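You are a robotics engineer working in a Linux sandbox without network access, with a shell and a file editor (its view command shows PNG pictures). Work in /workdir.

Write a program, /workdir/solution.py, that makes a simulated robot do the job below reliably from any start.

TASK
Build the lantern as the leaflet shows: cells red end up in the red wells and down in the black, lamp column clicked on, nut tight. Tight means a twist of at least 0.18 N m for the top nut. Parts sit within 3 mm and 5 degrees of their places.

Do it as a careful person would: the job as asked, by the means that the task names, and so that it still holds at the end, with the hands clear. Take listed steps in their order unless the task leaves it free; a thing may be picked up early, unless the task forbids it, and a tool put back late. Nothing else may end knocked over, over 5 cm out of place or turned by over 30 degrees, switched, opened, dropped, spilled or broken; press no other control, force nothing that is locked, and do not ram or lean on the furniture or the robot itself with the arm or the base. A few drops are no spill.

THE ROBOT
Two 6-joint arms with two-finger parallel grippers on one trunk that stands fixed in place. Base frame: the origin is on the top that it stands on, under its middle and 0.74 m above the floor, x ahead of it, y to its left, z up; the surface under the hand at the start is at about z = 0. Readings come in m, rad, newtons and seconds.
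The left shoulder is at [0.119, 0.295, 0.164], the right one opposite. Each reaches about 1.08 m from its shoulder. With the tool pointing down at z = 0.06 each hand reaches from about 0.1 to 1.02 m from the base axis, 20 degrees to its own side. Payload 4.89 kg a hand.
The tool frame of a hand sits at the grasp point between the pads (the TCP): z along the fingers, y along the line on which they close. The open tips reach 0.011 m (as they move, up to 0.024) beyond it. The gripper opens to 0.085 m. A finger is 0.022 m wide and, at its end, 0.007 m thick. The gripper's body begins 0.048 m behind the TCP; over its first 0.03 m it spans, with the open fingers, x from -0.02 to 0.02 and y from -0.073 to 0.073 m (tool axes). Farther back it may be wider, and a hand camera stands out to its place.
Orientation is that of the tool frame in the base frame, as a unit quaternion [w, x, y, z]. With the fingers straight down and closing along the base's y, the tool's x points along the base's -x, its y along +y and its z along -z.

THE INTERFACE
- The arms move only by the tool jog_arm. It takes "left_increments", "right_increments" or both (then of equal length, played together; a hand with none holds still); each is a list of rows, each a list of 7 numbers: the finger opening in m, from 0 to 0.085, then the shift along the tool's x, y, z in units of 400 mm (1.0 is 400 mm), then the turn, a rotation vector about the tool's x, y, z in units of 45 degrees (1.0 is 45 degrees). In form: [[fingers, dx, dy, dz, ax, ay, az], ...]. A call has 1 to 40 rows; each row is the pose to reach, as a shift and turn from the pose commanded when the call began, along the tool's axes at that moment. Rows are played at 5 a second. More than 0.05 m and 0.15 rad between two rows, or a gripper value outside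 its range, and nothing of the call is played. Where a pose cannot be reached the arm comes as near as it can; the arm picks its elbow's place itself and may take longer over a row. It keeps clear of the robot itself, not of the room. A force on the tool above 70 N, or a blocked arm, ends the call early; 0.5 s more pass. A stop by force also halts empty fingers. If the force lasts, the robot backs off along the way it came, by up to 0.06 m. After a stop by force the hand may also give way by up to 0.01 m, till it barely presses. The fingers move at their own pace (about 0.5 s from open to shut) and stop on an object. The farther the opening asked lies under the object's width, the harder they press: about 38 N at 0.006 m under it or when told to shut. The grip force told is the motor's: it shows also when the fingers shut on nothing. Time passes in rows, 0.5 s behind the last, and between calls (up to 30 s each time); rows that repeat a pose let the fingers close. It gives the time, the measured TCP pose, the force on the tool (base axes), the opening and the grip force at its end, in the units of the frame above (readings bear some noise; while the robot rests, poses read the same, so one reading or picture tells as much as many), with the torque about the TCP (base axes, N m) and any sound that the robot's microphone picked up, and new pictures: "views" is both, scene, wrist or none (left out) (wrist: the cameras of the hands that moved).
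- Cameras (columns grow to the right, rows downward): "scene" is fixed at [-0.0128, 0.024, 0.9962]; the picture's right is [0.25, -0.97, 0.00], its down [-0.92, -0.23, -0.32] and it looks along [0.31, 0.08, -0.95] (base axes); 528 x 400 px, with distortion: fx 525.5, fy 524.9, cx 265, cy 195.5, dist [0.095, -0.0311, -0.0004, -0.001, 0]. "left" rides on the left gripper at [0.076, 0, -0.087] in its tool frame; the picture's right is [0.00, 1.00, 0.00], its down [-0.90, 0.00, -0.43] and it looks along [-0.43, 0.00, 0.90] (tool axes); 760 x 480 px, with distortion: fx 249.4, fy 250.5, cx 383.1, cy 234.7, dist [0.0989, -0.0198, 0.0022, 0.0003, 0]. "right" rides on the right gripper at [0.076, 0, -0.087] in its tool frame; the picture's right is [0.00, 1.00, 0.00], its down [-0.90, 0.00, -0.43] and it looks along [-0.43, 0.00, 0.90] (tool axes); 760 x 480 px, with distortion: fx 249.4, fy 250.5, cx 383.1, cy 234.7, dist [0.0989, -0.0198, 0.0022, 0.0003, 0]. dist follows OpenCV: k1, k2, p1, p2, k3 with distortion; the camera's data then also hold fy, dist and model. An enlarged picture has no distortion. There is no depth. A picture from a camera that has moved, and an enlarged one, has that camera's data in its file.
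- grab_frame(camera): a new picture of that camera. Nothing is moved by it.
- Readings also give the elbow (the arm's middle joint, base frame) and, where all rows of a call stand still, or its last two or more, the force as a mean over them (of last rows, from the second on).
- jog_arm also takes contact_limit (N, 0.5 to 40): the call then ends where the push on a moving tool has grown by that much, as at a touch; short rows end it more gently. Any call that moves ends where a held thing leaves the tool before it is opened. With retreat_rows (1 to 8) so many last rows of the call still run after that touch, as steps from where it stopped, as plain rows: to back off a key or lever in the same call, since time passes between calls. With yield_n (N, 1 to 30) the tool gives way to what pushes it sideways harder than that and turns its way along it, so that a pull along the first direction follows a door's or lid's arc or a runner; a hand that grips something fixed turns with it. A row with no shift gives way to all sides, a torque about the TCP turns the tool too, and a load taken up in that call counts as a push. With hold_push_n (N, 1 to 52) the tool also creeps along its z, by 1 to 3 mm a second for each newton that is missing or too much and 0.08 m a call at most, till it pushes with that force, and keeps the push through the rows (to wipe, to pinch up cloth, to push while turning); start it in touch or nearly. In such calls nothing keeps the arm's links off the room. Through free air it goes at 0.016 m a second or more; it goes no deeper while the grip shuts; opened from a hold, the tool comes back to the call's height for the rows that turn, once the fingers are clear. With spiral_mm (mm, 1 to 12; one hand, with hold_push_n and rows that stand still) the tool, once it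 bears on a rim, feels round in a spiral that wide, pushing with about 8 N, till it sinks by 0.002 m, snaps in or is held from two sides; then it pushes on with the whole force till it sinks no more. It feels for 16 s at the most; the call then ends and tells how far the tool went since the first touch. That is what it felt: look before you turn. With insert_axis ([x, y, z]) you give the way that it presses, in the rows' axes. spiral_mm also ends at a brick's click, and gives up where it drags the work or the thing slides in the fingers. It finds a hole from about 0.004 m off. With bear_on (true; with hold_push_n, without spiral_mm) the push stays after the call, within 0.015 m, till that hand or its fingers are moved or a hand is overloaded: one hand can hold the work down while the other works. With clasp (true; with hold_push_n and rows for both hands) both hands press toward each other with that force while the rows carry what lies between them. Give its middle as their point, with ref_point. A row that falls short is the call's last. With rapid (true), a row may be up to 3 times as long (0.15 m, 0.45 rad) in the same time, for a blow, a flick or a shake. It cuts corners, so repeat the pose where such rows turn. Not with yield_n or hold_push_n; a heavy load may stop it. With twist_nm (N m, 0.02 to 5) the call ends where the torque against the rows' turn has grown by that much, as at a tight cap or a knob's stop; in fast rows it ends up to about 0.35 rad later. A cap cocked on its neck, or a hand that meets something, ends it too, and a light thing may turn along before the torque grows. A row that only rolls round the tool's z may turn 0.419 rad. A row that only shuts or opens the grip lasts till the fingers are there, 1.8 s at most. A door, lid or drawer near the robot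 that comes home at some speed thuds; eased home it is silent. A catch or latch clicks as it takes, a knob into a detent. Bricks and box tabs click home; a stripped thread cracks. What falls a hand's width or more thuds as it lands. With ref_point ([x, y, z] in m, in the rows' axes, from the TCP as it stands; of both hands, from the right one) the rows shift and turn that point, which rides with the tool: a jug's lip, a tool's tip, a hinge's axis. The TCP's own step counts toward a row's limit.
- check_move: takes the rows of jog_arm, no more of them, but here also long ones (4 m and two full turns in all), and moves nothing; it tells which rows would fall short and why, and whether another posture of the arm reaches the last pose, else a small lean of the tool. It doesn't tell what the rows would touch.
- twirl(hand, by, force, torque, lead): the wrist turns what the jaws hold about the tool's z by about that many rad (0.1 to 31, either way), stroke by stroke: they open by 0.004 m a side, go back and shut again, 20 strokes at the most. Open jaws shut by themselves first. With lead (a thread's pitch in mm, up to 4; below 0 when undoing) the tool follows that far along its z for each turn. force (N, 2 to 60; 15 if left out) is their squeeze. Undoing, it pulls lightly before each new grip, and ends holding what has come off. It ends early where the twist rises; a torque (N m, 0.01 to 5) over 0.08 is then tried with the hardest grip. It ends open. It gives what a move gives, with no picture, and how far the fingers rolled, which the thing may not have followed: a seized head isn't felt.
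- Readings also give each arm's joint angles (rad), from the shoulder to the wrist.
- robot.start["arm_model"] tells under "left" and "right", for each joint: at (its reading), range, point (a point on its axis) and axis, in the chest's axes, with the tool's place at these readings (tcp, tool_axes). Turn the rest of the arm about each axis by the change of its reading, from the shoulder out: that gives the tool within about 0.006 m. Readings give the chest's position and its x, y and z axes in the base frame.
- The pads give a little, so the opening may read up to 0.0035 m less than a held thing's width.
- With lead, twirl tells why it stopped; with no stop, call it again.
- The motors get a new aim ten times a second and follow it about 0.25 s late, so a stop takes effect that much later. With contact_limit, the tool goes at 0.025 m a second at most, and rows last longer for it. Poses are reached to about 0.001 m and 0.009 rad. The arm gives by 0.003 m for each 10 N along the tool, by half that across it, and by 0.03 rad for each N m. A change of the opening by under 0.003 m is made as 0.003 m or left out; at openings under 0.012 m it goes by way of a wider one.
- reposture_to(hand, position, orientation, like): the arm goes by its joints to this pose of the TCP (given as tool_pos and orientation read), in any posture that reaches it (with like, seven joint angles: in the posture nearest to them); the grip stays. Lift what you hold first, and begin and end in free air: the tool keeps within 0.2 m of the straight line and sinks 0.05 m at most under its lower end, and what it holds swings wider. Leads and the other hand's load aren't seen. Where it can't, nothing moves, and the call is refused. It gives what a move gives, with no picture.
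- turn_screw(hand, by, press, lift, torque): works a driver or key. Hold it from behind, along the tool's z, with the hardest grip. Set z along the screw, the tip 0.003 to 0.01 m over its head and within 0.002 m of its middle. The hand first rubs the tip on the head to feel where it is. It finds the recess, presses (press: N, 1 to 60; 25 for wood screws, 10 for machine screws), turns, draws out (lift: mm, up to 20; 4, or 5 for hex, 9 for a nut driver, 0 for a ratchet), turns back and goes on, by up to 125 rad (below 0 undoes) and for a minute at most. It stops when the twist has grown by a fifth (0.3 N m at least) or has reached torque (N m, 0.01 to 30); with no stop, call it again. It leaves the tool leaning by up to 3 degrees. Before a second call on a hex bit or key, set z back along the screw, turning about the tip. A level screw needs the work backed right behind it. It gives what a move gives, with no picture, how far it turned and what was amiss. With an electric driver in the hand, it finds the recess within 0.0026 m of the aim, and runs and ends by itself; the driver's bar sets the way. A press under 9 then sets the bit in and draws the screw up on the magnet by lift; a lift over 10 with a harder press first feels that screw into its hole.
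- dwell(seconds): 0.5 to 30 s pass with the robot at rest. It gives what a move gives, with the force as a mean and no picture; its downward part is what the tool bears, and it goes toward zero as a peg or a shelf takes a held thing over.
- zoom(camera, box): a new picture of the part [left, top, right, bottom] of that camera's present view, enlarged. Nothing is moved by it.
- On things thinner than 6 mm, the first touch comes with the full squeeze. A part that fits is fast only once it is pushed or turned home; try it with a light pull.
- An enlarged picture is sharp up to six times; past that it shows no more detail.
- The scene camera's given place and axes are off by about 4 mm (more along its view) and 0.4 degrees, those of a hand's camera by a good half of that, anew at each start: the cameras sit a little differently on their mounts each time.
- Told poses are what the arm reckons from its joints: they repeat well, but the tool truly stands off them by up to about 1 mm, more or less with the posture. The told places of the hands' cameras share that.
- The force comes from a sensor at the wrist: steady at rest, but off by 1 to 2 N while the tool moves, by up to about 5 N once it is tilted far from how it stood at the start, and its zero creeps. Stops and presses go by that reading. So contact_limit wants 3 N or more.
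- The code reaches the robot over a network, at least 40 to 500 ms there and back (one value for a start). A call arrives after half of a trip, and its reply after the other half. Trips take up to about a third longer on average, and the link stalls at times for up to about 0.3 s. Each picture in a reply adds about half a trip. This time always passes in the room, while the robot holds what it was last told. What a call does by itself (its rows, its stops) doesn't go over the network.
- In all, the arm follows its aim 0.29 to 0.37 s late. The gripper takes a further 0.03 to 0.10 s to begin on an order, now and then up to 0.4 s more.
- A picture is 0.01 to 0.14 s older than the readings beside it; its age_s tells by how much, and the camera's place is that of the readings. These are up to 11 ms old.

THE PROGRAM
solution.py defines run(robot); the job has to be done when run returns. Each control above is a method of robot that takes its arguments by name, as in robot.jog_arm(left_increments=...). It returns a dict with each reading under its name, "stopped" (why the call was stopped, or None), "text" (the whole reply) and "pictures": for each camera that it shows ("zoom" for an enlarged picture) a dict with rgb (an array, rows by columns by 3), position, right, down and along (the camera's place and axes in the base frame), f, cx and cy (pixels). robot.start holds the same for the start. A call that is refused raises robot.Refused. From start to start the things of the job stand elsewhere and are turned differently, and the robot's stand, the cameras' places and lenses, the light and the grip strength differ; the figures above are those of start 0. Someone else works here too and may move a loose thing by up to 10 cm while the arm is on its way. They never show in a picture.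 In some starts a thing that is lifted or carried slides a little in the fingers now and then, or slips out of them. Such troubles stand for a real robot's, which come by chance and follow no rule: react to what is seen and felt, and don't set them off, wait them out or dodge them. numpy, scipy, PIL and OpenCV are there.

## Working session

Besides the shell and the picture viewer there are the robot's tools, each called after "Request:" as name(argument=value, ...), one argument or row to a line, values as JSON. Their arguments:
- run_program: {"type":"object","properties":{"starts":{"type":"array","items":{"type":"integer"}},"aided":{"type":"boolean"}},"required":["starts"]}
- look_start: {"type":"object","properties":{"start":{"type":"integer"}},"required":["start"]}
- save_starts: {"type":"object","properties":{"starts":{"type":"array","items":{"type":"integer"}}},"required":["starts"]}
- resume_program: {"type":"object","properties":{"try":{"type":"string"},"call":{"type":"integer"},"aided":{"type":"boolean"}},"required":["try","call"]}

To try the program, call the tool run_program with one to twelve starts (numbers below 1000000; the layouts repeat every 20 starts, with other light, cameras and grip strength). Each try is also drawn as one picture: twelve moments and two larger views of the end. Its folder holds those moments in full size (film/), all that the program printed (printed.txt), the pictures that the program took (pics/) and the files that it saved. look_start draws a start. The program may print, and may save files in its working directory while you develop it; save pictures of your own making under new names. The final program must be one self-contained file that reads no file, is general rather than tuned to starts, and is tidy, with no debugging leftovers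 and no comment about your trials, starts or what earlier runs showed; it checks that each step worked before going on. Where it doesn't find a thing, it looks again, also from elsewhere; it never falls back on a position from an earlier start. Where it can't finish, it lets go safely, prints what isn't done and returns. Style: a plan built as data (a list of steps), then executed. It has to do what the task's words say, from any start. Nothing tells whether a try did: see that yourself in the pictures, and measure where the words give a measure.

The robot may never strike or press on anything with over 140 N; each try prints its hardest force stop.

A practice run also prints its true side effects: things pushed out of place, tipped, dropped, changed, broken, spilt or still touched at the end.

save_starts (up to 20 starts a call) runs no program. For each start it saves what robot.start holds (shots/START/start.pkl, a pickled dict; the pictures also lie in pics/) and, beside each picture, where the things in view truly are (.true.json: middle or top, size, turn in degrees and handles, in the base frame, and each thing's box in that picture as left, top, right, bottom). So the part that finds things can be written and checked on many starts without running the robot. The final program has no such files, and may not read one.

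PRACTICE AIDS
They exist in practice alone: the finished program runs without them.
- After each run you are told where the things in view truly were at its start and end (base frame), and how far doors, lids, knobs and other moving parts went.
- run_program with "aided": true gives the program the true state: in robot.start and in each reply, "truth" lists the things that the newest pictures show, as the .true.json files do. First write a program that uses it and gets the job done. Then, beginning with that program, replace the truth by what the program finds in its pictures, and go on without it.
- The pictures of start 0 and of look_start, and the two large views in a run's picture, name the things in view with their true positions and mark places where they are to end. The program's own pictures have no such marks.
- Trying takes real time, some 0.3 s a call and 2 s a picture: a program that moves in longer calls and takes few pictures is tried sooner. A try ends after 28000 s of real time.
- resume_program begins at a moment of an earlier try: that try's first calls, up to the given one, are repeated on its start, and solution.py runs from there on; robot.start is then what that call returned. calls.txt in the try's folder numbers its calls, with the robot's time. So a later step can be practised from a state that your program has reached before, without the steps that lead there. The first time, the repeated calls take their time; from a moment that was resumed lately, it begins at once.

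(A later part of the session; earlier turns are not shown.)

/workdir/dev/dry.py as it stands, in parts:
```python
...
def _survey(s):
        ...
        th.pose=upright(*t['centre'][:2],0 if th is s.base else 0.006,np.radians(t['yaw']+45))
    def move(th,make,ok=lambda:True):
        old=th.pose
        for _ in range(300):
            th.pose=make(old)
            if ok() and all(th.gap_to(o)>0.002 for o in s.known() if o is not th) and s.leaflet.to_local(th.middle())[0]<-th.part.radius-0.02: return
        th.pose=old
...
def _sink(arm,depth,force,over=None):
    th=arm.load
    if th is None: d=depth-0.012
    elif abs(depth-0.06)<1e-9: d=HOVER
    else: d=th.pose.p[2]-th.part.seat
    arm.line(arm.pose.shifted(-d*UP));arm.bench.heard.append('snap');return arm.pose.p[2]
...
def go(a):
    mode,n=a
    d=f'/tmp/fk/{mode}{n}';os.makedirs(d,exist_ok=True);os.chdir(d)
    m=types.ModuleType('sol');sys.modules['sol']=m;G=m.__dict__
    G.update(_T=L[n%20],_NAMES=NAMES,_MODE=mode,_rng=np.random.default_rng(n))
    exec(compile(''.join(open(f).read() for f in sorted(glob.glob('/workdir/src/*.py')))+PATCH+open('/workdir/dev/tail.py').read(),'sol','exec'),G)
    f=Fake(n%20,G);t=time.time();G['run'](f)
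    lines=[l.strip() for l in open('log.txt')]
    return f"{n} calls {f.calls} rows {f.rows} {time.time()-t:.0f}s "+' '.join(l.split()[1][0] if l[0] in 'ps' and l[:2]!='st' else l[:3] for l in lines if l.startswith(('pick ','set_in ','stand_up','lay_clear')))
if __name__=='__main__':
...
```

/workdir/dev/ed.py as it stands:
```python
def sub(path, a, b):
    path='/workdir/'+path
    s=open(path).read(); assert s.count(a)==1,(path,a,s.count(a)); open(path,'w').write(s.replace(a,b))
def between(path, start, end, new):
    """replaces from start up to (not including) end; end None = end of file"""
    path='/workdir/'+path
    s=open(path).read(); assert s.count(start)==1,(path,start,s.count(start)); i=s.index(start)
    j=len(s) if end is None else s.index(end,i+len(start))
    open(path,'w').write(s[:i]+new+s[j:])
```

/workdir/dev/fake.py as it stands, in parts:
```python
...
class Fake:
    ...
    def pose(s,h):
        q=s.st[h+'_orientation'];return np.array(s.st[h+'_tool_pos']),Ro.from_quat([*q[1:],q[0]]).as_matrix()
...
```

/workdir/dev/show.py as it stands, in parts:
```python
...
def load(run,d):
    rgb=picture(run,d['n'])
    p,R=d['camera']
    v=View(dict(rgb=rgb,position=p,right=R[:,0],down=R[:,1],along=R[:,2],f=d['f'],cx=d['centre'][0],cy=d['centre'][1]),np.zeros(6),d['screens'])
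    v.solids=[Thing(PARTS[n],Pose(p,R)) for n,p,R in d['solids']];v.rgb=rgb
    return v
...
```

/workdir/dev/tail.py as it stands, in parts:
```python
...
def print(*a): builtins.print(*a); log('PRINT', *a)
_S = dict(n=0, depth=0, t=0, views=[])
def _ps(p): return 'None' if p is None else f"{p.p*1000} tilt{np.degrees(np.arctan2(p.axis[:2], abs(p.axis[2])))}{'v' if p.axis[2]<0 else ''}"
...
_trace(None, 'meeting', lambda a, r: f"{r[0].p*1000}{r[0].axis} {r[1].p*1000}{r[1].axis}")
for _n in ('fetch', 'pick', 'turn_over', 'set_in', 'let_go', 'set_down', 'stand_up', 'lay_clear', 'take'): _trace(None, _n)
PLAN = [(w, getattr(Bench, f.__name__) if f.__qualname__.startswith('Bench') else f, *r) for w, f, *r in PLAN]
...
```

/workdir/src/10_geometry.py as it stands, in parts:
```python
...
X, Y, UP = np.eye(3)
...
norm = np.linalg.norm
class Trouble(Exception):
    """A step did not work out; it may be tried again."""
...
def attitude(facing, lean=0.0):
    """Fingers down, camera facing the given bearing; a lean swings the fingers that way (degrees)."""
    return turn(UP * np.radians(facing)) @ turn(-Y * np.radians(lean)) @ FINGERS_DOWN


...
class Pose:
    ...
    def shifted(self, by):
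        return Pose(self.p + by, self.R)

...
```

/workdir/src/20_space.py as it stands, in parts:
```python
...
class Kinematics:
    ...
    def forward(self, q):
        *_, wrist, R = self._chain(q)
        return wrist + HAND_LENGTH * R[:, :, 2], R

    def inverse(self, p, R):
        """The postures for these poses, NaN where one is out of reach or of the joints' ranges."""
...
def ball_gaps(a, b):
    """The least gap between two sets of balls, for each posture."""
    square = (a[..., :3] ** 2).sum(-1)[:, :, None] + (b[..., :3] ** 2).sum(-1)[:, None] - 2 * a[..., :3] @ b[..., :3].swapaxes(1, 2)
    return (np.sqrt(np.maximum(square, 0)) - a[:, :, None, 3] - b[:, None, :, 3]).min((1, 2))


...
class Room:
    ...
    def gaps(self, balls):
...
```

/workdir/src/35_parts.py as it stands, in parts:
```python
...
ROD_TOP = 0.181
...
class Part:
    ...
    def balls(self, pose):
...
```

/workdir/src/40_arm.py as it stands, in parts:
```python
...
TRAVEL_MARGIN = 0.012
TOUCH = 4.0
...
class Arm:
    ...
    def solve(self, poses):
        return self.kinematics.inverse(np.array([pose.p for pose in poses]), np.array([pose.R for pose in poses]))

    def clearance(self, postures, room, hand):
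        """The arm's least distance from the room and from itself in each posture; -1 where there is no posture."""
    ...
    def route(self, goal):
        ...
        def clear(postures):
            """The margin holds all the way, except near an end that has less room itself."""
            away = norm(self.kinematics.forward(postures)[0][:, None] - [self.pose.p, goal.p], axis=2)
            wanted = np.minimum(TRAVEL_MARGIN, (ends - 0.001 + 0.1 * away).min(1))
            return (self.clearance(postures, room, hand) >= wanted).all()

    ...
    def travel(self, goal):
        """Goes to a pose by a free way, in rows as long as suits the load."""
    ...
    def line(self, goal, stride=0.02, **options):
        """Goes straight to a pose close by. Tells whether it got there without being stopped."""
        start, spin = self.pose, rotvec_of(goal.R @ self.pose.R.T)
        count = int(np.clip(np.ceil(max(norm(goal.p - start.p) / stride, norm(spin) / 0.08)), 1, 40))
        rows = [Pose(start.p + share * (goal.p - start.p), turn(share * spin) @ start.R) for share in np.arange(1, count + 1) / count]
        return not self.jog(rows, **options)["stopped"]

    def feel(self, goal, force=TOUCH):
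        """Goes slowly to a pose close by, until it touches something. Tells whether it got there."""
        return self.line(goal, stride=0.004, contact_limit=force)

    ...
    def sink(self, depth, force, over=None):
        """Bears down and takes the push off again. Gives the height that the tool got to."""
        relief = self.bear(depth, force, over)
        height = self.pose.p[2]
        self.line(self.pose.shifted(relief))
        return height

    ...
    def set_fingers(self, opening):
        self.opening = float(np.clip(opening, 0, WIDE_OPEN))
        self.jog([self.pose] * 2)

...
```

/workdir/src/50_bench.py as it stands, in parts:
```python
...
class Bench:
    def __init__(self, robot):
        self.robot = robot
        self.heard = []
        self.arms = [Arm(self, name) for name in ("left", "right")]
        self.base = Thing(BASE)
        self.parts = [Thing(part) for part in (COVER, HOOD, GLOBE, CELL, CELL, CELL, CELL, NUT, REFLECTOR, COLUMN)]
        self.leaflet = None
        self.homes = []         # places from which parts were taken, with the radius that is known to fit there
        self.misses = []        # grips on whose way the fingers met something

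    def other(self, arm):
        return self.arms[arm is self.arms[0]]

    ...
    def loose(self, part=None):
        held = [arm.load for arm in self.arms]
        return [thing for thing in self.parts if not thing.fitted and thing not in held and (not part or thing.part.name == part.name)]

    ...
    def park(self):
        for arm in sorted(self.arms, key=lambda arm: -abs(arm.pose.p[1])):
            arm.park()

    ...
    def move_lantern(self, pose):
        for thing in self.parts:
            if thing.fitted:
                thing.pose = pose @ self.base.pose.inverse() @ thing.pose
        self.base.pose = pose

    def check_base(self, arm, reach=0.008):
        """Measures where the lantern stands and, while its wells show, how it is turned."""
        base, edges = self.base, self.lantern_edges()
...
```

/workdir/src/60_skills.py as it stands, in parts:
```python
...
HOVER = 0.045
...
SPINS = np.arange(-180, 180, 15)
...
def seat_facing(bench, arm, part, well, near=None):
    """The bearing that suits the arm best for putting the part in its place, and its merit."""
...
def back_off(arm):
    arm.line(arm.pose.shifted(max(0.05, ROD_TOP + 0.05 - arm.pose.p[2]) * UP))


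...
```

```bash
cd /workdir && cat src/60_skills.py; cat dev/p1.py dev/inj.py dev/ev.py dev/sum.sh
```

```text
# ---------------------------------------------------------------- handling the parts

FINGER_PLAY = 0.005
HOVER = 0.045
OVER_ROD = ROD_TOP + 0.018
LIGHT_PUSH, GRIP_PUSH = 8, 23
SLIDE_LIMIT, PITCH_LIMIT = 0.0055, 6
SEAT_PLAY, TOP_PLAY = 0.0025, 0.0017
THREAD_PITCH = 0.001
TIGHT, TIGHT_ENOUGH = 0.3, 0.24
SPINS = np.arange(-180, 180, 15)
SLANTS = (38, 45, 52)


def best(options, merits):
    """The option with the highest merit, and that merit."""
    return options[int(np.argmax(merits))], float(np.max(merits))


def grip_merits(bench, arm, thing, grasps, span, pose=None):
    """How well the arm can take a loose thing, or put it down in the given pose, in each of these grasps."""
    grips = [(pose or thing.pose) @ grasp.inverse() for grasp in grasps]
    merits = arm.merit([(grip, grip.shifted(HOVER * UP)) for grip in grips], bench.room(arm, [thing], other_parked=True), span + 2 * FINGER_PLAY)
    for miss in bench.misses:
        merits *= [0.05 if norm(grip.p - miss.p) < 0.035 and abs(grip.R[:, 1] @ miss.R[:, 1]) > 0.8 else 1 for grip in grips]
    return merits


def spin_merits(bench, arm, thing):
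    """How well the arm can take a standing part in its usual grasp, for each of the spins."""
    return grip_merits(bench, arm, thing, [thing.part.grasp(spin) for spin in SPINS], thing.part.width)


def seat_place(bench, well):
    """Where a part goes: into the well at this bearing from the base's first red one, or (None) onto the rod."""
    return bench.base.pose.p if well is None else bench.base.pose.to_base(WELL_CIRCLE / 1000 * heading(well))


def seat_facing(bench, arm, part, well, near=None):
    """The bearing that suits the arm best for putting the part in its place, and its merit."""
    x, y, _ = seat_place(bench, well)
    spins = SPINS
    if well is not None:
        spins = np.degrees(np.arctan2(bench.base.pose.p[1] - y, bench.base.pose.p[0] - x)) + np.arange(-40, 41, 8)
    options = [[upright(x, y, z) @ part.grasp(spin).inverse() for z in (part.seat, OVER_ROD)] for spin in spins]
    room = bench.room(arm, other_parked=True)
    if well is None:
        room.posts = room.posts[norm(room.posts[:, :2] - [x, y], axis=1) > 0.01].tolist() + [(x, y, 0.056, 0.03)]
    merits = arm.merit(options, room, part.width + 0.007)
    if near is not None:
        merits *= 1 + 0.1 * np.cos(np.radians(spins - near))
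    return best(spins, merits)


def take(bench, arm, thing, grasp, span):
    """Grips a loose thing from above so that it has this pose in the tool frame, and lifts it."""
    def grip():
        return thing.pose @ grasp.inverse()

    bench.other(arm).park()
    arm.set_fingers(span + 2 * FINGER_PLAY)
    arm.travel(grip().shifted(HOVER * UP))
    bench.check_place(arm, thing, 0.015)
    arm.line(grip().shifted(0.028 * UP))
    if not (arm.feel(grip()) or arm.feel(grip())):
        bench.misses.append(grip())
        raise Trouble(f"the fingers met something beside the {thing.part.name}")
    bench.check_place(arm, thing, 0.004)
    arm.settle(grip(), 0.001)
    close_on(arm, thing, span)
    bench.homes.append((thing.pose.p, max(thing.part.radius, 0.025) if thing.pose.axis[2] > 0.999 else 0))
    arm.line(arm.pose.shifted(0.02 * UP), stride=0.007)


def pick(bench, arm, thing, facing):
    """Takes a standing part in its usual grasp, the camera facing about this way if there is room for that."""
    wishes = [1 + 0.1 * thing.pose.R @ heading(spin) @ heading(facing) for spin in SPINS]
    spin, _ = best(SPINS, spin_merits(bench, arm, thing) * wishes)
    thing.pose = thing.pose @ upright(0, 0, 0, np.radians(spin))
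    take(bench, arm, thing, thing.part.grasp(), thing.part.width)


def close_on(arm, thing, span):
    """Shuts the fingers on a thing of this width that is between them."""
    arm.set_fingers(0)
    if abs(arm.gap - span + 0.001) > 0.003:
        raise Trouble(f"the fingers did not close on the {thing.part.name}")
    arm.load, arm.grasp, arm.span = thing, arm.pose.inverse() @ thing.pose, span
    arm.grasp.p[1] -= arm.pose.to_local(thing.middle())[1]


def let_go(arm):
    arm.load = None
    arm.set_fingers(arm.span + 0.007)


def free_places(bench, thing, rests):
    """The thing as it would rest in these ways on the free places from which parts were taken."""
    places = [Thing(thing.part, rest.shifted(home - TRAY_FLOOR * UP)) for home, radius in bench.homes if radius >= thing.part.radius for rest in rests]
    return [place for place in places if all(place.gap_to(other) > 0.004 for other in bench.known() if other is not thing)]


def standing_place(bench, arm, thing, grasp):
    """The pose in which the arm can best stand a thing that it holds like this, and its merit."""
    turns, options = [upright(0, 0, 0, spin) for spin in np.radians(SPINS)], []
    for place in free_places(bench, thing, [upright(0, 0, TRAY_FLOOR)]):
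        spun, merit = best(turns, grip_merits(bench, arm, thing, [grasp @ spun.inverse() for spun in turns], thing.part.width, place.pose))
        options.append((place.pose @ spun, merit))
    return max(options, key=lambda option: option[1], default=(None, 0))


def set_down(bench, arm, pose=None):
    """Puts the load down in this pose, or else upright on a free place."""
    bench.other(arm).park()
    pose = pose or standing_place(bench, arm, arm.load, arm.grasp)[0]
    if not pose:
        raise NoWay(f"there is no free place for the {arm.load.part.name}")
    arm.travel(arm.holding(pose).shifted(HOVER * UP))
    arm.sink(HOVER + 0.015, TOUCH + 1)
    let_go(arm)
    arm.line(arm.pose.shifted(HOVER * UP))


def slanted_grip(bench, thing):
    """The best way to take a lying thing by one end and stand it up: its merit, the arm, the thing seen from that end, the grasp."""
    options = []
    for arm, slant in itertools.product(bench.arms, SLANTS):
        grasp = thing.part.slanted_grasp(slant)
        _, standing = standing_place(bench, arm, thing, grasp)
        for end in (thing, thing.reversed()):
            options.append((standing * grip_merits(bench, arm, thing, [grasp], thing.part.width, end.pose)[0], arm, end, grasp))
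    return max(options, key=lambda option: option[0])


def lay_clear(bench, thing):
    """Moves a lying part by its two ends, over any tray's rim, to where there is room for a slanted grip. Leaves it if it cannot."""
    part = thing.part
    grasp, slanted = part.endwise_grasp(thing.middle()[2] - RIM_TOP - 0.0025), part.slanted_grasp(SLANTS[1])

    def merit(arm, place):
        return grip_merits(bench, arm, thing, [grasp], part.height, place.pose)[0]

    def next_merit(place):
        return max(grip_merits(bench, arm, thing, [slanted], part.width, end.pose)[0] for arm in bench.arms for end in (place, place.reversed()))

    places = [(place, next_merit(place)) for place in free_places(bench, thing, [part.lying(bearing) for bearing in range(0, 360, 30)])]
    options = [(merit(arm, end) * merit(arm, place) * then, arm, end, place)
               for arm in bench.arms for end in (thing, thing.reversed()) for place, then in places]
    total, arm, end, place = max(options, key=lambda option: option[0], default=(0,) * 4)
    if total > 0:
        thing.become(end)
        take(bench, arm, thing, grasp, part.height)
        set_down(bench, arm, place.pose)


def stand_up(bench, thing):
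    """Stands a part that lies on its side on a free place."""
    if slanted_grip(bench, thing)[0] < 0.06:
        lay_clear(bench, thing)
    merit, arm, end, grasp = slanted_grip(bench, thing)
    if merit <= 0:
        raise NoWay(f"there is no room round the fallen {thing.part.name}")
    thing.become(end)
    take(bench, arm, thing, grasp, thing.part.width)
    set_down(bench, arm)


def meeting(bench, giver, taker):
    """Poses low over the bench in which the two hands can hold the giver's load by its two ends."""
    thing, part = giver.load, giver.load.part
    other_end = Pose(part.height * UP, turn(np.pi * Y))
    room = replace(bench.room(giver), balls=MAST)

    def hold(arm, grasp, pose):
        """The best grip on a part with this axis, the same grip drawn back, and their merit."""
        grips = [pose @ upright(0, 0, 0, spin) @ grasp.inverse() for spin in np.radians(SPINS[::2])]
        options = [(grip, grip.shifted(HOVER * pose.axis)) for grip in grips]
        return best(options, arm.merit(options, room, part.width + 0.02) * [0.9 + 0.1 * grip.R[2, 0] for grip in grips])

    chance, found = np.random.default_rng(0), []
    for height in np.arange(0.08, 0.4, 0.025):
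        for _ in range(40):
            middle = vec(*np.clip(thing.pose.p[:2] + chance.uniform(-0.15, 0.15, 2), [0.2, -0.3], [0.45, 0.3]), height)
            axis = unit(-giver.kinematics.side * Y + chance.uniform(-1, 1, 3) * [1, 0, 0.6])
            pose = Pose(middle - part.height / 2 * axis, turn_between(UP, axis))
            (give, first), (take, second) = hold(giver, giver.grasp, pose), hold(taker, part.grasp(), pose @ other_end)
            if first * second > 0:
                bodies = [np.array([arm.body(q) for q in arm.solve(poses)]) for arm, poses in ((giver, give), (taker, take[::-1]))]
                merit = first * second * np.clip(ball_gaps(*bodies).min() / 0.01 - 1, 0, 1)
                if merit > 0:
                    found.append((merit - 2 * height, merit, give[0], take[0]))
        if any(merit > 0.7 for _, merit, *_ in found):
            break
    if not found:
        raise NoWay("the hands find no place to meet")
    return max(found, key=lambda item: item[0])[2:]


def turn_over(bench, giver, taker):
    """Passes a cell end to end from one hand to the other."""
    thing = giver.load
    give, take = meeting(bench, giver, taker)
    giver.travel(give)
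    away = -thing.pose.axis
    taker.set_fingers(thing.part.width + 0.02)
    taker.travel(take.shifted(HOVER * away))
    bench.check_load(giver)
    turned = thing.reversed()
    facing = turned.pose.R.T @ np.cross(take.R[:, 1], turned.pose.axis)
    turned.pose = turned.pose @ upright(0, 0, 0, np.arctan2(facing[1], facing[0]))
    take = turned.pose @ thing.part.grasp().inverse()
    taker.line(take.shifted(0.02 * away))
    if not taker.feel(take):
        raise Trouble("the hands met each other")
    taker.settle(take, 0.001)
    thing.become(turned)
    giver.load = None
    close_on(taker, thing, thing.part.width)
    giver.set_fingers(thing.part.width + 0.02)
    giver.line(giver.pose.shifted(-HOVER * away))
    giver.park()


def check_grip(bench, arm):
    """Measures how the load sits in the fingers, and makes sure that it has not slid too far to be fitted."""
    bench.check_load(arm)
    part = arm.load.part
    slide = part.grasp().inverse() @ arm.grasp
    if norm(slide.to_base(part.grip * UP) - part.grip * UP) > SLIDE_LIMIT or angle_between(slide.axis, UP) > PITCH_LIMIT:
        raise Trouble(f"the {part.name} has slid in the {arm.name} hand")


def lower(bench, arm, well, force):
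    """Lowers the load towards its seat until it takes this force."""
    thing = arm.load
    over = None if well is None else arm.holding(Pose(seat_place(bench, well), turn_between(thing.pose.axis, UP) @ thing.pose.R)).p
    arm.sink(thing.pose.p[2] - thing.part.seat + 0.006, force, over)


def set_in(bench, arm, well, facing):
    """Sets the load into a well or over the rod, as far as a light push takes it."""
    thing, part = arm.load, arm.load.part

    def at(height):
        return arm.holding(upright(*seat_place(bench, well)[:2], height, np.radians(facing)))

    arm.travel(at(OVER_ROD))
    bench.check_base(arm, 0.012)
    check_grip(bench, arm)
    arm.line(at(OVER_ROD))
    if well is not None:
        arm.line(at(part.seat + part.height + 0.018))
        bench.check_base(arm)
        check_grip(bench, arm)
        arm.line(at(thing.pose.p[2]))
    arm.line(at(part.entry + 0.008))
    check_grip(bench, arm)
    arm.settle(at(part.entry + 0.003))
    bench.heard.clear()
    lower(bench, arm, well, LIGHT_PUSH)
    if thing.pose.p[2] > part.snug:
        arm.feel_round(LIGHT_PUSH)
        lower(bench, arm, well, LIGHT_PUSH)
    if thing.pose.p[2] > part.snug:
        raise Trouble(f"the {part.name} does not go in")
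    thing.fitted, thing.well = True, well


def press_home(bench, arm, thing):
    """Presses on the top of a part with the finger tips, drawing a cell upright as it does. Gives the height of its foot."""
    part, R = thing.part, arm.pose.R
    top = thing.pose.p + part.height * UP
    edge = tip_reach(part.spread) * R[:, 2] - FINGER_WIDTH / 2 * np.clip(R[2, 0] / 0.05, -1, 1) * R[:, 0]
    arm.line(Pose(vec(*arm.pose.p[:2], (top - edge)[2] + 0.008), R))
    arm.set_fingers(part.spread)
    if arm.gap > part.spread + 0.004:
        raise Trouble(f"the {part.name} stands higher than it should")
    arm.settle(Pose(top - edge + 0.005 * UP, R), 0.001)
    over = None if thing.well is None else seat_place(bench, thing.well) - edge
    return arm.sink(top[2] - part.height - part.seat + 0.012, part.push, over) + edge[2] - part.height


def back_off(arm):
    arm.line(arm.pose.shifted(max(0.05, ROD_TOP + 0.05 - arm.pose.p[2]) * UP))


def fetch(bench, part, well):
    """Gets such a part, the right way up, into the hand that is best placed to fit it. Gives that arm and its bearing."""
    things = [thing for thing in bench.loose(part) if thing.pose]
    options = []
    for arm in bench.arms:
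        facing, merit = seat_facing(bench, arm, part, well)
        for thing in things:
            if not thing.lies():
                picker = arm if thing.part is part else bench.other(arm)
                mine, others = (spin_merits(bench, hand, thing).max() for hand in (picker, bench.other(picker)))
                options.append((merit * mine * (1.2 - 0.2 * others) * (1 if picker is arm else 0.5), arm, picker, thing, facing))
    merit, arm, picker, thing, facing = max(options, key=lambda option: option[0], default=(0,) * 5)
    if merit <= 0:
        fallen = next(filter(Thing.lies, things), None)
        if not fallen:
            raise Trouble(f"no {part.name} is in sight and in reach")
        stand_up(bench, fallen)
        return fetch(bench, part, well)
    pick(bench, picker, thing, facing if picker is arm else 90 * picker.kinematics.side)
    if picker is not arm:
        turn_over(bench, picker, arm)
    return arm, facing


def reach_for(bench, thing):
    """Brings an open hand down round a part that is on the lantern already. Gives that arm."""
    part = thing.part
    options = [(arm, *seat_facing(bench, arm, part, thing.well)) for arm in bench.arms]
    arm, facing, _ = max(options, key=lambda option: option[2] * (1 - option[0].pose.p[2]))

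    def at(height):
        return upright(*seat_place(bench, thing.well)[:2], height) @ part.grasp(facing).inverse()

    bench.other(arm).park()
    arm.set_fingers(part.width + 2 * FINGER_PLAY)
    arm.travel(at(OVER_ROD))
    bench.check_base(arm, 0.012)
    arm.settle(at(OVER_ROD), 0.001)
    thing.pose = upright(*seat_place(bench, thing.well)[:2], thing.pose.p[2])
    if not arm.feel(at(thing.pose.p[2])):
        raise Trouble(f"the fingers met something beside the {part.name}")
    return arm


def bring(bench, part, well=None):
    """Gets the part onto the lantern, if it is not there yet, and a hand to it. Gives the part and the arm."""
    thing = bench.fitted(part, well)
    if thing:
        return thing, reach_for(bench, thing)
    arm, facing = fetch(bench, part, well)
    set_in(bench, arm, well, facing)
    return arm.load, arm


def check_seat(bench, arm, thing):
    """Presses the part home and makes sure that it sits at its height."""
    thing.pose.p[2] = press_home(bench, arm, thing)
    back_off(arm)
    error = thing.pose.p[2] - thing.part.seat
    if abs(error) > SEAT_PLAY:
        thing.fitted = error > 0
        raise Trouble(f"the {thing.part.name} is {1000 * error:.1f} mm off its seat")


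def check_upright(bench, arm, cell):
    """Makes sure that the top of a cell stands over its well."""
    for _ in range(3):
        bench.check_base(arm)
        bench.check_top(arm, cell)
        if norm((cell.pose.p - seat_place(bench, cell.well))[:2]) < TOP_PLAY:
            return
        check_seat(bench, arm, cell)
    raise Trouble("the cell leans in its well")


def fit_part(bench, part, well=None):
    thing, arm = bring(bench, part, well)
    if arm.load:
        highest = thing.pose.p[2]
        if well is not None:
            lower(bench, arm, well, GRIP_PUSH)
        let_go(arm)
        thing.pose.p[2] = highest
    check_seat(bench, arm, thing)
    if well is not None:
        check_upright(bench, arm, thing)
    if part is COLUMN and not any("snap" in sound or "click" in sound for sound in bench.heard):
        raise Trouble("the lamp column did not click")


def run_down_nut(bench):
    nut, arm = bring(bench, NUT)
    arm.load = None
    for _ in range(3):
        if arm.twirl(6 * np.pi, THREAD_PITCH, 0.08):
            break
    nut.pose = upright(*arm.pose.p[:2], NUT.seat + 0.002)
    check_seat(bench, arm, nut)


def tighten_nut(bench):
    """Turns the nut against its seat in small steps, bearing down so that the lantern does not turn along."""
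    nut, arm = bring(bench, NUT)
    start, twists = arm.pose.turned(turn(0.3 * UP), arm.pose.p), [0]
    for _ in range(5):
        arm.line(start)
        zero = arm.torque[2]
        arm.set_fingers(0)
        relief = arm.bear(0.004, 14)
        for _ in range(8):
            arm.jog([arm.pose.turned(turn(-0.08 * UP), arm.pose.p)] * 2)
            twists.append(arm.torque[2] - zero)
            if twists[-1] > TIGHT:
                break
        arm.line(arm.pose.shifted(relief))
        arm.set_fingers(NUT.width + 2 * FINGER_PLAY)
        if twists[-1] > TIGHT:
            break
    back_off(arm)
    if sorted(twists)[-2] < TIGHT_ENOUGH and twists[-1] <= TIGHT:
        raise Trouble("the nut does not get tight")


def raise_hands(bench):
    for arm in bench.arms:
        arm.line(arm.pose.shifted(max(0, 0.38 - arm.pose.p[2]) * UP), stride=0.04)
    bench.park()


def calibrate(bench, index):
    bench.calibrate(bench.arms[index])
    bench.park()


def free_hands(bench):
    """Takes the hands out of whatever they were at, puts down what they hold and parks them."""
    for arm in bench.arms:
        if not arm.load and arm.pose.p[2] < 0.25:
            arm.set_fingers(max(arm.opening, arm.gap + 0.007))
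            arm.feel(arm.pose.shifted(-HOVER * arm.pose.axis), 10)
    for arm in bench.arms:
        if arm.load:
            if norm((arm.load.pose.p - bench.base.pose.p)[:2]) < BASE.radius:
                arm.line(arm.pose.shifted(max(0, OVER_ROD - arm.load.pose.p[2]) * UP))
            set_down(bench, arm)
    bench.park()


# dev: state dumps and truth logs round every step; resumes from an embedded state
def truth(bench):
    cam = min(bench.arms, key=lambda a: a.pose.p[2]).name
    if 'truth' not in bench.robot.start or not bench.base.pose: return
    T = bench.robot.grab_frame(camera=cam).get('truth', [])
    log('   TRUTH', ' | '.join(f"{t['name'][-6:]}{(np.array(t['centre'][:2])*1000).round()}{(np.array(t['foot_top_z'])*1000).round()}t{t['tilt']}y{t['yaw']}" for t in T if 'tilt' in t and 'tray' not in t['name'] and 'leaflet' not in t['name'] and np.hypot(*(np.array(t['centre'][:2]) - bench.base.pose.p[:2])) < 0.06))
_carry_out, _run0, _Bench = carry_out, run, Bench
def carry_out(bench, what, *rest):
    dump_state(bench, what)
    r = _carry_out(bench, what, *rest)
    truth(bench)
    if what == PLAN[-1][0]: dump_state(bench, 'end')
    return r
def run(robot):
    global PLAN
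    if '_STATE' in globals():
        tag, bench = load_state(robot)
        PLAN = PLAN[[s[0][:4] if tag[:4] == "nut " and tag not in [q[0] for q in PLAN] else s[0] for s in PLAN].index(tag[:4] if tag not in [q[0] for q in PLAN] else tag):]
        Bench.__new__ = lambda cls, r: bench
        Bench.__init__ = lambda self, r: None
    _run0(robot)
# dev: makes parts fall on purpose, once for each step named in INJECT
INJECT = dict.fromkeys(['cell into the first red', 'cell into the second red', 'cell into the first bl', 'cell into the second bl', 'lamp'], 1)
_pick, _co = pick, carry_out
def carry_out(bench, what, *rest):
    bench.step = what
    return _co(bench, what, *rest)
def pick(bench, arm, thing, facing):
    _pick(bench, arm, thing, facing)
    key = next((k for k in INJECT if bench.step.startswith(k) and INJECT[k]), None)
    if not key: return
    INJECT[key] -= 1
    rng = np.random.default_rng(int(abs(thing.pose.p[0]) * 1e7))
    for _ in range(50):
        p = thing.pose.p + [*rng.uniform(-0.07, 0.07, 2), rng.uniform(0.04, 0.13)]
        if norm((p - bench.base.pose.p)[:2]) < 0.09: continue
        goal = arm.holding(Pose(p, turn(heading(rng.uniform(0, 360)) * rng.uniform(0.15, 0.45)) @ thing.pose.R))
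        try: arm.travel(goal); break
        except NoWay: pass
    log('DROP', thing.part.name, p * 1000)
    arm.take_readings(arm.robot.jog_arm(**{arm.name + '_increments': [[thing.part.width + 0.03, 0, 0, 0, 0, 0, 0]] * 3}))
    arm.set_fingers(0)
def truth(bench):
    T = bench.robot.grab_frame(camera='scene').get('truth', []) + bench.robot.grab_frame(camera=min(bench.arms, key=lambda a: a.pose.p[2]).name).get('truth', [])
    T = {tuple(t['centre']): t for t in T}.values()
    log('   TRUTH', ' | '.join(f"{t['name'][-6:]}{(np.array(t['centre'])*1000).round()}t{t['tilt']}y{t['yaw']}" for t in T if 'tilt' in t and ('cell' in t['name'][-4:] or 'column' in t['name'])))
_su = stand_up
def stand_up(bench, thing):
    truth(bench); _su(bench, thing); truth(bench)
"""ev.py runs... : short verdict from the dev log"""
import sys,re,numpy as np
for run in sys.argv[1:]:
    L=open(run+'/log.txt').read().split('\n');print('==',run)
    step='';shares={};tw=[];cells=None;base=None
    for l in L:
        if l.startswith('STATE'): step=l.split(' ',2)[2]
        if l.startswith('PRINT') or 'Traceback' in l: print('  ',l[:160])
        m=re.match(r'\s*(check_\w+) \w+ (.*?)pic#(\d+) share ([\d.]+)',l)
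        if m:
            k=(m[1][6:],step[:5])
            if float(m[4])<0.55: shares.setdefault(k,[]).append(f"{m[4]}#{m[3]}")
        m=re.match(r'\s+#(\d+) .* T\[(.*?)\] gap',l)
        if m and step=='nut tight': tw.append(round(float(m[2].split()[2])))
        if 'TRUTH' in l and step.startswith('cell into the second black'): cells=l
        if 'spiral' in l and '#' in l: print('   SPIRAL',l[:150])
        if "'heard'" in l and '#' in l: print('   heard',step[:12],re.search(r"'heard': '(.*?)'",l)[1],l.split()[0])
    print('   low shares',shares);print('   twist',tw)
    print('   feet',[float(l.split('foot ')[1].split()[0]) for l in L if 'press_home' in l and 'foot' in l])
    if cells: print('  ',cells[9:])
#!/bin/bash
grep -v -E "^ +(#|step|route|measure|feel|TEXT)" $1/log.txt | cut -c1-${2:-200}
```

```bash
cd /workdir && sed -i 's/_S = dict(n=0, depth=0, t=0, views=\[\])/_S = dict(n=0, depth=0, t=0, views=[], picn=0, share=0)/' dev/tail.py && export OMP_NUM_THREADS=1 OPENBLAS_NUM_THREADS=1; nproc; time python3 dev/dry.py plain 0 1 2 3 2>&1 | cut -c1-250 | head -30
```

```text
1
0 calls 28 rows 156 0s r r
1 calls 27 rows 130 0s r r
2 calls 27 rows 131 0s l l
3 calls 27 rows 142 0s r r
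cell into the first red well, red end up: the cell is 5.0 mm off its seat
Not done: cell into the first red well, red end up; cell into the second red well, red end up; cell into the first black well, red end down; cell into the second black well, red end down; cover over the cells; lamp column clicked on; reflector on the
cell into the first red well, red end up: the cell is 5.0 mm off its seat
Not done: cell into the first red well, red end up; cell into the second red well, red end up; cell into the first black well, red end down; cell into the second black well, red end down; cover over the cells; lamp column clicked on; reflector on the
cell into the first red well, red end up: the cell is 5.0 mm off its seat
Not done: cell into the first red well, red end up; cell into the second red well, red end up; cell into the first black well, red end down; cell into the second black well, red end down; cover over the cells; lamp column clicked on; reflector on the
cell into the first red well, red end up: the cell is 5.0 mm off its seat
Not done: cell into the first red well, red end up; cell into the second red well, red end up; cell into the first black well, red end down; cell into the second black well, red end down; cover over the cells; lamp column clicked on; reflector on the
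real	0m1.929s
user	0m1.734s
sys	0m0.336s
```

```bash
cd /workdir && sed -i 's/if th is None: d=depth-0.012/if th is None: d=depth-0.007/' dev/dry.py && export OMP_NUM_THREADS=1 OPENBLAS_NUM_THREADS=1; time python3 dev/dry.py plain 2>&1 | cut -c1-200 | head -40
```

```text
0 calls 217 rows 1039 3s r r r r l r r l l l r r r r l l l l r r
1 calls 218 rows 1047 3s r r r r r l r l l l r r l l l l l l l l
2 calls 220 rows 1101 3s l l r r l r r l l l r r r r l l l l r r
3 calls 219 rows 1042 3s r r r r r l r l l l r r r r l l r r r r
4 calls 225 rows 1212 3s r r l l l r l r l l r r r r l l l l r r
5 calls 223 rows 1172 2s r r l l l r l r l l r r r r l l l l r r
6 calls 218 rows 1077 3s r r r r r l r l l l r r r r l l l l r r
7 calls 220 rows 1066 3s r r r r r l r l l l r r r r l l r r l l
8 calls 221 rows 1083 3s r r r r r l l r l l r r r r l l r r l l
9 calls 219 rows 1076 3s r r r r r l r l l l r r l l l l l l l l
10 calls 218 rows 1084 4s r r r r r l r l l l r r r r l l l l l l
11 calls 220 rows 1045 3s r r r r r l r l l l r r r r l l l l r r
12 calls 222 rows 1141 3s r r r r l r l r l l r r r r l l l l r r
13 calls 219 rows 1060 3s r r r r r l r l l l r r r r l l l l r r
14 calls 219 rows 1091 3s r r l l l r l r r r r r r r l l l l r r
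15 calls 219 rows 1081 3s r r r r r l l r l l r r r r l l l l l l
16 calls 218 rows 1094 3s r r r r r l r l r r r r r r l l l l l l
17 calls 218 rows 1036 3s r r r r r l r l l l r r r r l l l l l l
18 calls 220 rows 1080 2s l l l l l r r l l l r r r r l l l l r r
19 calls 220 rows 1062 2s r r r r r l r l l l r r r r l l r r l l
real	0m30.020s
user	0m57.514s
sys	0m0.463s
```

```bash
cd /workdir && export OMP_NUM_THREADS=1 OPENBLAS_NUM_THREADS=1; time python3 dev/dry.py fallen 2>&1 | cut -c1-200 | head -70
```

```text
0 calls 232 rows 1125 3s r r r r l r sta r r l l sta r r r r l l l l r r
1 calls 237 rows 1115 4s r r r r r l sta r l l l sta l l l l l l l l l l
2 calls 242 rows 1256 4s l l r r l r sta r l l l sta l l r r l l l l r r
3 calls 239 rows 1163 4s r r r r r l sta r l l l sta r r r r l l r r r r
4 calls 234 rows 1202 3s r r l l l r sta r r l l sta l l r r l l l l r r
5 calls 242 rows 1266 3s r r l l l r sta l r l l sta r r r r l l l l r r
6 calls 230 rows 1147 3s r r r r r l sta r r l l sta l l r r l l l l r r
7 calls 240 rows 1213 4s r r r r r l sta r l l l sta l l r r l l r r l l
8 calls 243 rows 1275 4s r r r r r l sta l r l l sta l l r r l l r r l l
9 calls 248 rows 1236 5s r r r r r l sta lay r l l l sta l l l l l l l l l l
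10 calls 238 rows 1251 4s r r r r r l sta r l l l sta l l r r l l l l l l
11 calls 230 rows 1064 3s r r r r r l sta l l l l sta l l r r l l l l r r
12 calls 242 rows 1311 4s r r r r l r sta l r l l sta l l r r l l l l r r
13 calls 239 rows 1190 5s r r r r r l sta r l l l sta l l r r l l l l r r
14 calls 241 rows 1186 4s r r l l l r sta lay r r r r sta r r r r l l l l r r
15 calls 230 rows 1097 3s r r r r r l sta r r l l sta r r r r l l l l l l
16 calls 230 rows 1140 3s r r r r r l sta l l r r sta l l r r l l l l l l
17 calls 228 rows 1066 3s r r r r r l sta l l l l sta l l r r l l l l l l
18 calls 245 rows 1322 4s l l l l l r sta l r l l sta r r r r l l l l r r
19 calls 252 rows 1269 6s r r r r r l sta r l l l sta lay l l r r l l r r l l
real	0m41.369s
user	1m17.474s
sys	0m0.409s
```

```bash
cd /workdir && export OMP_NUM_THREADS=1 OPENBLAS_NUM_THREADS=1; time python3 dev/dry.py moved $(seq 0 59) 2>&1 | grep -v "calls 2[0-9][0-9]" | cut -c1-160 | head -40; python3 dev/dry.py scatter $(seq 0 59) 2>&1 | grep -v "calls 2[0-9][0-9]" | cut -c1-160 | head -40
```

```text
4 calls 77 rows 397 1s r r r r r l
29 calls 29 rows 186 0s l l
57 calls 48 rows 241 0s r r r r
cell into the second red well, red end up: no cell is in sight and in reach
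Not done: cell into the second red well, red end up; cell into the first black well, red end down; cell into the second black well, red end down; cover over the
cell into the second black well, red end down: no cell is in sight and in reach
Not done: cell into the second black well, red end down; cover over the cells; lamp column clicked on; reflector on the column; globe on the cover; hood on the 
cell into the first black well, red end down: no cell is in sight and in reach
Not done: cell into the first black well, red end down; cell into the second black well, red end down; cover over the cells; lamp column clicked on; reflector o
2 calls 36 rows 197 1s l l r r
22 calls 31 rows 158 3s l l r r
cell into the second red well, red end up: the right arm finds no free way
Not done: cell into the second red well, red end up; cell into the first black well, red end down; cell into the second black well, red end down; cover over the
cell into the second red well, red end up: the right arm finds no free way
hands clear: the right arm finds no free way
Not done: cell into the second red well, red end up; cell into the first black well, red end down; cell into the second black well, red end down; cover over the
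real	1m18.760s
user	2m33.160s
sys	0m0.755s
```

```bash
cd /workdir && for d in moved4 moved29 moved57 scatter2 scatter22; do echo "== $d"; grep -E "SCENE" /tmp/fk/$d/log.txt | cut -c1-330; grep -v -E "^ +(#|step|measure|feel|TEXT)" /tmp/fk/$d/log.txt | tail -n 12 | cut -c1-140; done; python3 -c "
import pickle
L=pickle.load(open('dev/layouts.pkl','rb'))
for n in (4,9,17,2):
    print(n,[(t['name'],[round(c*1000) for c in t['centre'][:2]],t['yaw']) for t in L[n] if 'leaflet' in t['name'] or 'tray' in t['name'] or 'base' in t['name']])"
```

```text
== moved4
SCENE [119. -61.  90.] [ 237. -242.   32.] [ 361. -280.   22.] [ 235. -365.   44.] [210. 185.  31.] [210. 125.  31.] [270. 185.  31.] [270. 125.  31.] [330.  85.  14.] [240.  70.  14.] [330. 185.  26.]
sink left 0.006 23 71.3 [123.78 -89.66  12.  ] tilt[0. 0.] cpu0.0
let_go left
  sink left 0.012 45 88.7 None cpu0.0
press_home left cell foot 12.0 cpu0.0
check_base left pic#0 share 0.00 [118.67 -61.01   0.  ] tilt[0. 0.] yaw -169.9 cpu0.0
check_top left cell pic#0 share 0.00 off [0. 0.] cpu0.0
fetch cell 270
  !! fetch no cell is in sight and in reach
PRINT cell into the second black well, red end down: no cell is in sight and in reach
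feel left 10 True None cpu0.0
route left 1 legs cpu0.0
PRINT Not done: cell into the second black well, red end down; cover over the cells; lamp column clicked on; reflector on the column; globe 
== moved29
SCENE [114. -72.  90.] [ 237. -242.   32.] [ 361. -280.   22.] [ 235. -365.   44.] [210. 185.  31.] [210. 125.  31.] [270. 185.  31.] [270. 125.  31.] [330.  85.  14.] [240.  70.  14.] [330. 185.  26.]
sink left 0.006 23 71.3 [132.45 -94.25  12.  ] tilt[-0.  0.] cpu0.0
let_go left
  sink left 0.012 45 88.7 None cpu0.0
press_home left cell foot 12.0 cpu0.0
check_base left pic#0 share 0.00 [113.9  -71.83   0.  ] tilt[0. 0.] yaw -50.4 cpu0.0
check_top left cell pic#0 share 0.00 off [0. 0.] cpu0.0
fetch cell 180
  !! fetch no cell is in sight and in reach
PRINT cell into the second red well, red end up: no cell is in sight and in reach
feel left 10 True None cpu0.0
route left 1 legs cpu0.0
PRINT Not done: cell into the second red well, red end up; cell into the first black well, red end down; cell into the second black well, re
== moved57
SCENE [144.  49.  90.] [ 287. -142.   32.] [ 411. -180.   22.] [ 285. -265.   44.] [266. 292.  31.] [260. 232.  31.] [325. 285.  31.] [319. 226.  31.] [375. 180.  14.] [284. 174.  14.] [385. 279.  26.]
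sink right 0.006 23 71.3 [140.06  20.11  12.  ] tilt[-0. -0.] cpu0.0
let_go right
  sink right 0.012 45 88.7 None cpu0.0
press_home right cell foot 12.0 cpu0.0
check_base right pic#0 share 0.00 [144.31  48.89   0.  ] tilt[0. 0.] yaw 81.6 cpu0.0
check_top right cell pic#0 share 0.00 off [0. 0.] cpu0.0
fetch cell 90
  !! fetch no cell is in sight and in reach
PRINT cell into the first black well, red end down: no cell is in sight and in reach
feel right 10 True None cpu0.0
route right 1 legs cpu0.0
PRINT Not done: cell into the first black well, red end down; cell into the second black well, red end down; cover over the cells; lamp colu
== scatter2
SCENE [263.  -5.  90.] [ 187. -192.   32.] [ 351. -215.   22.] [ 243. -278.   44.] [160. 235.  31.] [160. 175.  31.] [220. 235.  31.] [252. 219.  31.] [280. 135.  14.] [190. 120.  14.] [280. 235.  26.]
      check_place right cell 0.015 pic#0 share 0.00 [220. 235.   6.] tilt[0. 0.] cpu0.0
      check_place right cell 0.004 pic#0 share 0.00 [220. 235.   6.] tilt[0. 0.] cpu0.0
set_in right 180 -91.0
    !! route the right arm finds no free way
  !! set_in the right arm finds no free way
PRINT cell into the second red well, red end up: the right arm finds no free way
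set_down right
  route right 1 legs cpu0.0
  sink right 0.06 5.0 65.3 [160. 175.   6.] tilt[-0. -0.] cpu0.0
  let_go right
route right 1 legs cpu0.0
PRINT Not done: cell into the second red well, red end up; cell into the first black well, red end down; cell into the second black well, re
== scatter22
SCENE [263.  -5.  90.] [ 187. -192.   32.] [ 311. -229.   22.] [ 186. -315.   44.] [248. 228.  31.] [160. 175.  31.] [220. 235.  31.] [233. 154.  31.] [280. 135.  14.] [190. 120.  14.] [248. 188.  26.]
      route right 1 legs cpu0.0
      check_place right cell 0.015 pic#0 share 0.00 [220. 235.   6.] tilt[0. 0.] cpu0.0
      check_place right cell 0.004 pic#0 share 0.00 [220. 235.   6.] tilt[0. 0.] cpu0.0
set_in right 180 -91.0
    !! route the right arm finds no free way
  !! set_in the right arm finds no free way
PRINT cell into the second red well, red end up: the right arm finds no free way
set_down right
    !! route the right arm finds no free way
  !! set_down the right arm finds no free way
PRINT hands clear: the right arm finds no free way
PRINT Not done: cell into the second red well, red end up; cell into the first black well, red end down; cell into the second black well, re
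4 [('lantern base', [217, -54], -17.0), ('lantern leaflet', [579, -126], -92.0), ('cell tray', [270, 130], -90.0), ('globe tray', [295, -300], -90.0)]
9 [('lantern base', [185, -69], -104.0), ('lantern leaflet', [575, -38], -95.0), ('cell tray', [270, 130], -90.0), ('globe tray', [295, -300], -90.0)]
17 [('lantern base', [233, 31], -81.0), ('lantern leaflet', [638, 55], -85.0), ('cell tray', [320, 231], -90.0), ('globe tray', [345, -200], -90.0)]
2 [('lantern base', [263, -5], -160.0), ('lantern leaflet', [514, -10], -85.0), ('cell tray', [220, 180], -90.0), ('globe tray', [245, -250], -90.0)]
```

```bash
cd /workdir && cat > dev/c9.py <<'E'
import sys;sys.path.insert(0,'/workdir/dev')
import dry,numpy as np
dry.PATCH+='''
_r=Arm.route
def _route(s,goal):
    try: return _r(s,goal)
    except NoWay:
        room,hand=s.bench.room(s),s.hand()
        print('posture',s.posture,'goal',s.solve([goal]),s.pose.p,goal.p, 'limits',s.kinematics.limits.T)
        for dz in (0,0.01,0.02,0.03,0.05,0.08,0.12,0.16):
            q=s.solve([s.pose.shifted(dz*UP)]);t,f,e=s.kinematics.balls(q,hand)
            print(dz,q,[round(1000*x[0],1) for x in (room.gaps(t[:,5:]),room.gaps(f),room.gaps(e),ball_gaps(e,t),ball_gaps(e[:,9:],f))])
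        print('goal',s.clearance(s.solve([goal]),room,hand))
        raise
Arm.route=_route
'''
print(dry.go((sys.argv[1],int(sys.argv[2]))))
E
export OMP_NUM_THREADS=1; python3 dev/c9.py scatter 2 | cut -c1-200 | head -20
```

```text
posture [ 0.96  0.53  1.64  2.13  1.14 -1.66] goal [[0.97 0.23 1.5  1.36 1.81 2.6 ]] [0.23 0.23 0.09] [0.28 0.03 0.26] limits [[-2.92 -1.61  0.3  -1.1   0.3  -3.  ]
 [ 2.92  1.9   2.81  4.71  2.84  3.  ]]
0 [[ 0.96  0.53  1.64  2.13  1.14 -1.66]] [np.float64(48.0), np.float64(115.3), np.float64(9.8), np.float64(257.6), np.float64(130.4)]
0.01 [[ 0.96  0.52  1.63  2.11  1.14 -1.66]] [np.float64(48.5), np.float64(123.4), np.float64(9.8), np.float64(257.3), np.float64(130.3)]
0.02 [[ 0.96  0.51  1.62  2.09  1.14 -1.66]] [np.float64(49.0), np.float64(131.7), np.float64(10.0), np.float64(257.1), np.float64(130.3)]
0.03 [[ 0.96  0.49  1.61  2.07  1.14 -1.66]] [np.float64(49.5), np.float64(140.1), np.float64(13.2), np.float64(256.9), np.float64(130.2)]
0.05 [[ 0.96  0.47  1.59  2.02  1.14 -1.66]] [np.float64(50.3), np.float64(157.1), np.float64(27.1), np.float64(256.4), np.float64(130.1)]
0.08 [[ 0.96  0.44  1.55  1.95  1.14 -1.66]] [np.float64(51.4), np.float64(177.5), np.float64(54.0), np.float64(255.9), np.float64(129.8)]
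0.12 [[ 0.96  0.4   1.49  1.86  1.14 -1.66]] [np.float64(52.6), np.float64(195.2), np.float64(92.5), np.float64(255.2), np.float64(129.3)]
0.16 [[ 0.96  0.38  1.43  1.76  1.14 -1.66]] [np.float64(53.3), np.float64(182.4), np.float64(76.6), np.float64(254.7), np.float64(128.7)]
goal [0.03]
cell into the second red well, red end up: the right arm finds no free way
Not done: cell into the second red well, red end up; cell into the first black well, red end down; cell into the second black well, red end down; cover over the cells; lamp column clicked on; reflecto
2 calls 36 rows 197 1s l l r r
```

```bash
cd /workdir && cat > /tmp/e.py <<'E'
import sys;sys.path.insert(0,'/workdir/dev')
from ed import sub,between
sub('src/40_arm.py','''            """The margin holds all the way, except near an end that has less room itself."""
            away = norm(self.kinematics.forward(postures)[0][:, None] - [self.pose.p, goal.p], axis=2)
            wanted = np.minimum(TRAVEL_MARGIN, (ends - 0.001 + 0.1 * away).min(1))
''','''            """The margin holds all the way, except near and straight above an end that has less room itself."""
            p, R = self.kinematics.forward(postures)
            away = [norm((p - end.p) * [1, 1, 0.1], axis=1) + 0.05 * norm(R - end.R, axis=(1, 2)) for end in (self.pose, goal)]
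            wanted = np.minimum(TRAVEL_MARGIN, (ends - 0.001 + 0.1 * np.transpose(away)).min(1))
''')
sub('src/60_skills.py','''def fetch(bench, part, well):
    """Gets such a part, the right way up, into the hand that is best placed to fit it. Gives that arm and its bearing."""
    things = [thing for thing in bench.loose(part) if thing.pose]
''','''def put_back(bench):
    """Carries the lantern by its rod back to where it stood at first."""
    def grip(spin):
        return Pose(bench.base.pose.p + (ROD_TOP - 0.008) * UP, attitude(spin))

    def merit(arm, spin):
        way = [grip(spin).shifted(share * (bench.stand - bench.base.pose.p)) for share in (0, 0.5, 1)]
        return arm.merit([way], bench.room(arm, [bench.base], other_parked=True), 0.03)[0]

    arm, spin = max(itertools.product(bench.arms, SPINS), key=lambda option: merit(*option))
    bench.other(arm).park()
    arm.set_fingers(0.03)
    arm.travel(grip(spin).shifted(HOVER * UP))
    bench.check_base(arm, 0.012)
    if not arm.feel(grip(spin)):
        raise Trouble("the fingers met something beside the rod")
    arm.set_fingers(0)
    start = arm.pose.p
    arm.line(arm.pose.shifted(0.005 * UP))
    arm.feel(arm.pose.shifted(bench.stand - bench.base.pose.p), 6)
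    arm.sink(0.012, TOUCH + 3)
    arm.set_fingers(0.03)
    bench.move_lantern(bench.base.pose.shifted((arm.pose.p - start) * [1, 1, 0]))
    back_off(arm)
    bench.check_base(arm, 0.012)


def fetch(bench, part, well):
    """Gets such a part, the right way up, into the hand that is best placed to fit it. Gives that arm and its bearing."""
    if max(seat_facing(bench, arm, part, well)[1] for arm in bench.arms) < 0.1 and norm(bench.base.pose.p - bench.stand) > 0.02:
        put_back(bench)
    things = [thing for thing in bench.loose(part) if thing.pose]
''')
sub('src/50_bench.py','''        self.leaflet = None
        self.homes''','''        self.leaflet = None
        self.stand = None       # where the base stood at first
        self.homes''')
sub('src/50_bench.py','''        for thing in self.parts:
            if thing.fitted:
                thing.pose = pose @ self.base.pose.inverse() @ thing.pose
        self.base.pose = pose
''','''        for thing in self.parts:
            if thing.fitted:
                thing.pose = pose @ self.base.pose.inverse() @ thing.pose
        self.base.pose = pose
        if self.stand is None:
            self.stand = pose.p * [1, 1, 0]
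''')
sub('dev/dry.py',"    def move(th,make","    s.stand=s.base.pose.p\n    def move(th,make")
sub('dev/dry.py',"('pick ','set_in ','stand_up','lay_clear')","('pick ','set_in ','stand_up','lay_clear','put_back')")
sub('dev/dry.py',"l[0] in 'ps' and l[:2]!='st'","l[:2] in ('pi','se')")
sub('dev/dry.py',"    if th is None: d=depth-0.007","    if th is None: d=depth-0.007")
sub('dev/tail.py',"'lay_clear', 'take')","'lay_clear', 'take', 'put_back')")
E
python3 /tmp/e.py; export OMP_NUM_THREADS=1 OPENBLAS_NUM_THREADS=1;  python3 dev/dry.py moved $(seq 0 79) 2>&1 | grep -E "put|^[a-zA-Z]|calls [0-9][0-9] " | cut -c1-160 | head -40; python3 dev/dry.py scatter $(seq 0 79) 2>&1 | grep -v "calls 2[0-9][0-9]" | cut -c1-160 | head -40
```

```text
4 calls 229 rows 1191 4s r r r r r l put l r l l r r r r l l l l r r
29 calls 229 rows 1196 3s l l put r r r l r l l l r r l l l l l l l l
45 calls 228 rows 1159 3s r r r r r l put r l l l r r r r l l l l r r
57 calls 231 rows 1176 3s r r r r put l r l r l l r r r r l l l l l l
69 calls 228 rows 1105 3s l l r r put r l l r l l r r l l l l l l l l
61 calls 196 rows 961 3s r r r r r l r l l l r r l l l l l l
nut run down the thread: no nut is in sight and in reach
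Not done: nut run down the thread; nut tight
```

```bash
cd /workdir && grep -E "SCENE" /tmp/fk/scatter61/log.txt | cut -c1-330; python3 -c "
import pickle
L=pickle.load(open('dev/layouts.pkl','rb'))
for n in (1,):
    print(n,[(t['name'],[round(c*1000) for c in t['centre'][:2]],t['yaw']) for t in L[n] if 'leaflet' in t['name'] or 'tray' in t['name'] or 'base' in t['name']])"; grep -h -i "moved\|pushed" runs/0*/printed.txt | head; ls runs | tail -20
```

```text
SCENE [310. -72.  90.] [ 237. -242.   32.] [ 361. -280.   22.] [ 235. -365.   44.] [246. 170.  31.] [211. 122.  31.] [272. 180.  31.] [271. 120.  31.] [301.  11.  14.] [225.  13.  14.] [332. 179.  26.]
1 [('lantern base', [310, -72], 55.0), ('lantern leaflet', [567, -165], -94.0), ('cell tray', [271, 125], -90.0), ('globe tray', [295, -300], -90.0)]
020_start0
021_start1
021_start2
021_start3
021_start4
022_start1
022_start3
022_start5
022_start6
022_start7
022_start9
023_start21
023_start26
023_start27
023_start30
023_start31
023_start32
024_start33
024_start34
024_start35
```

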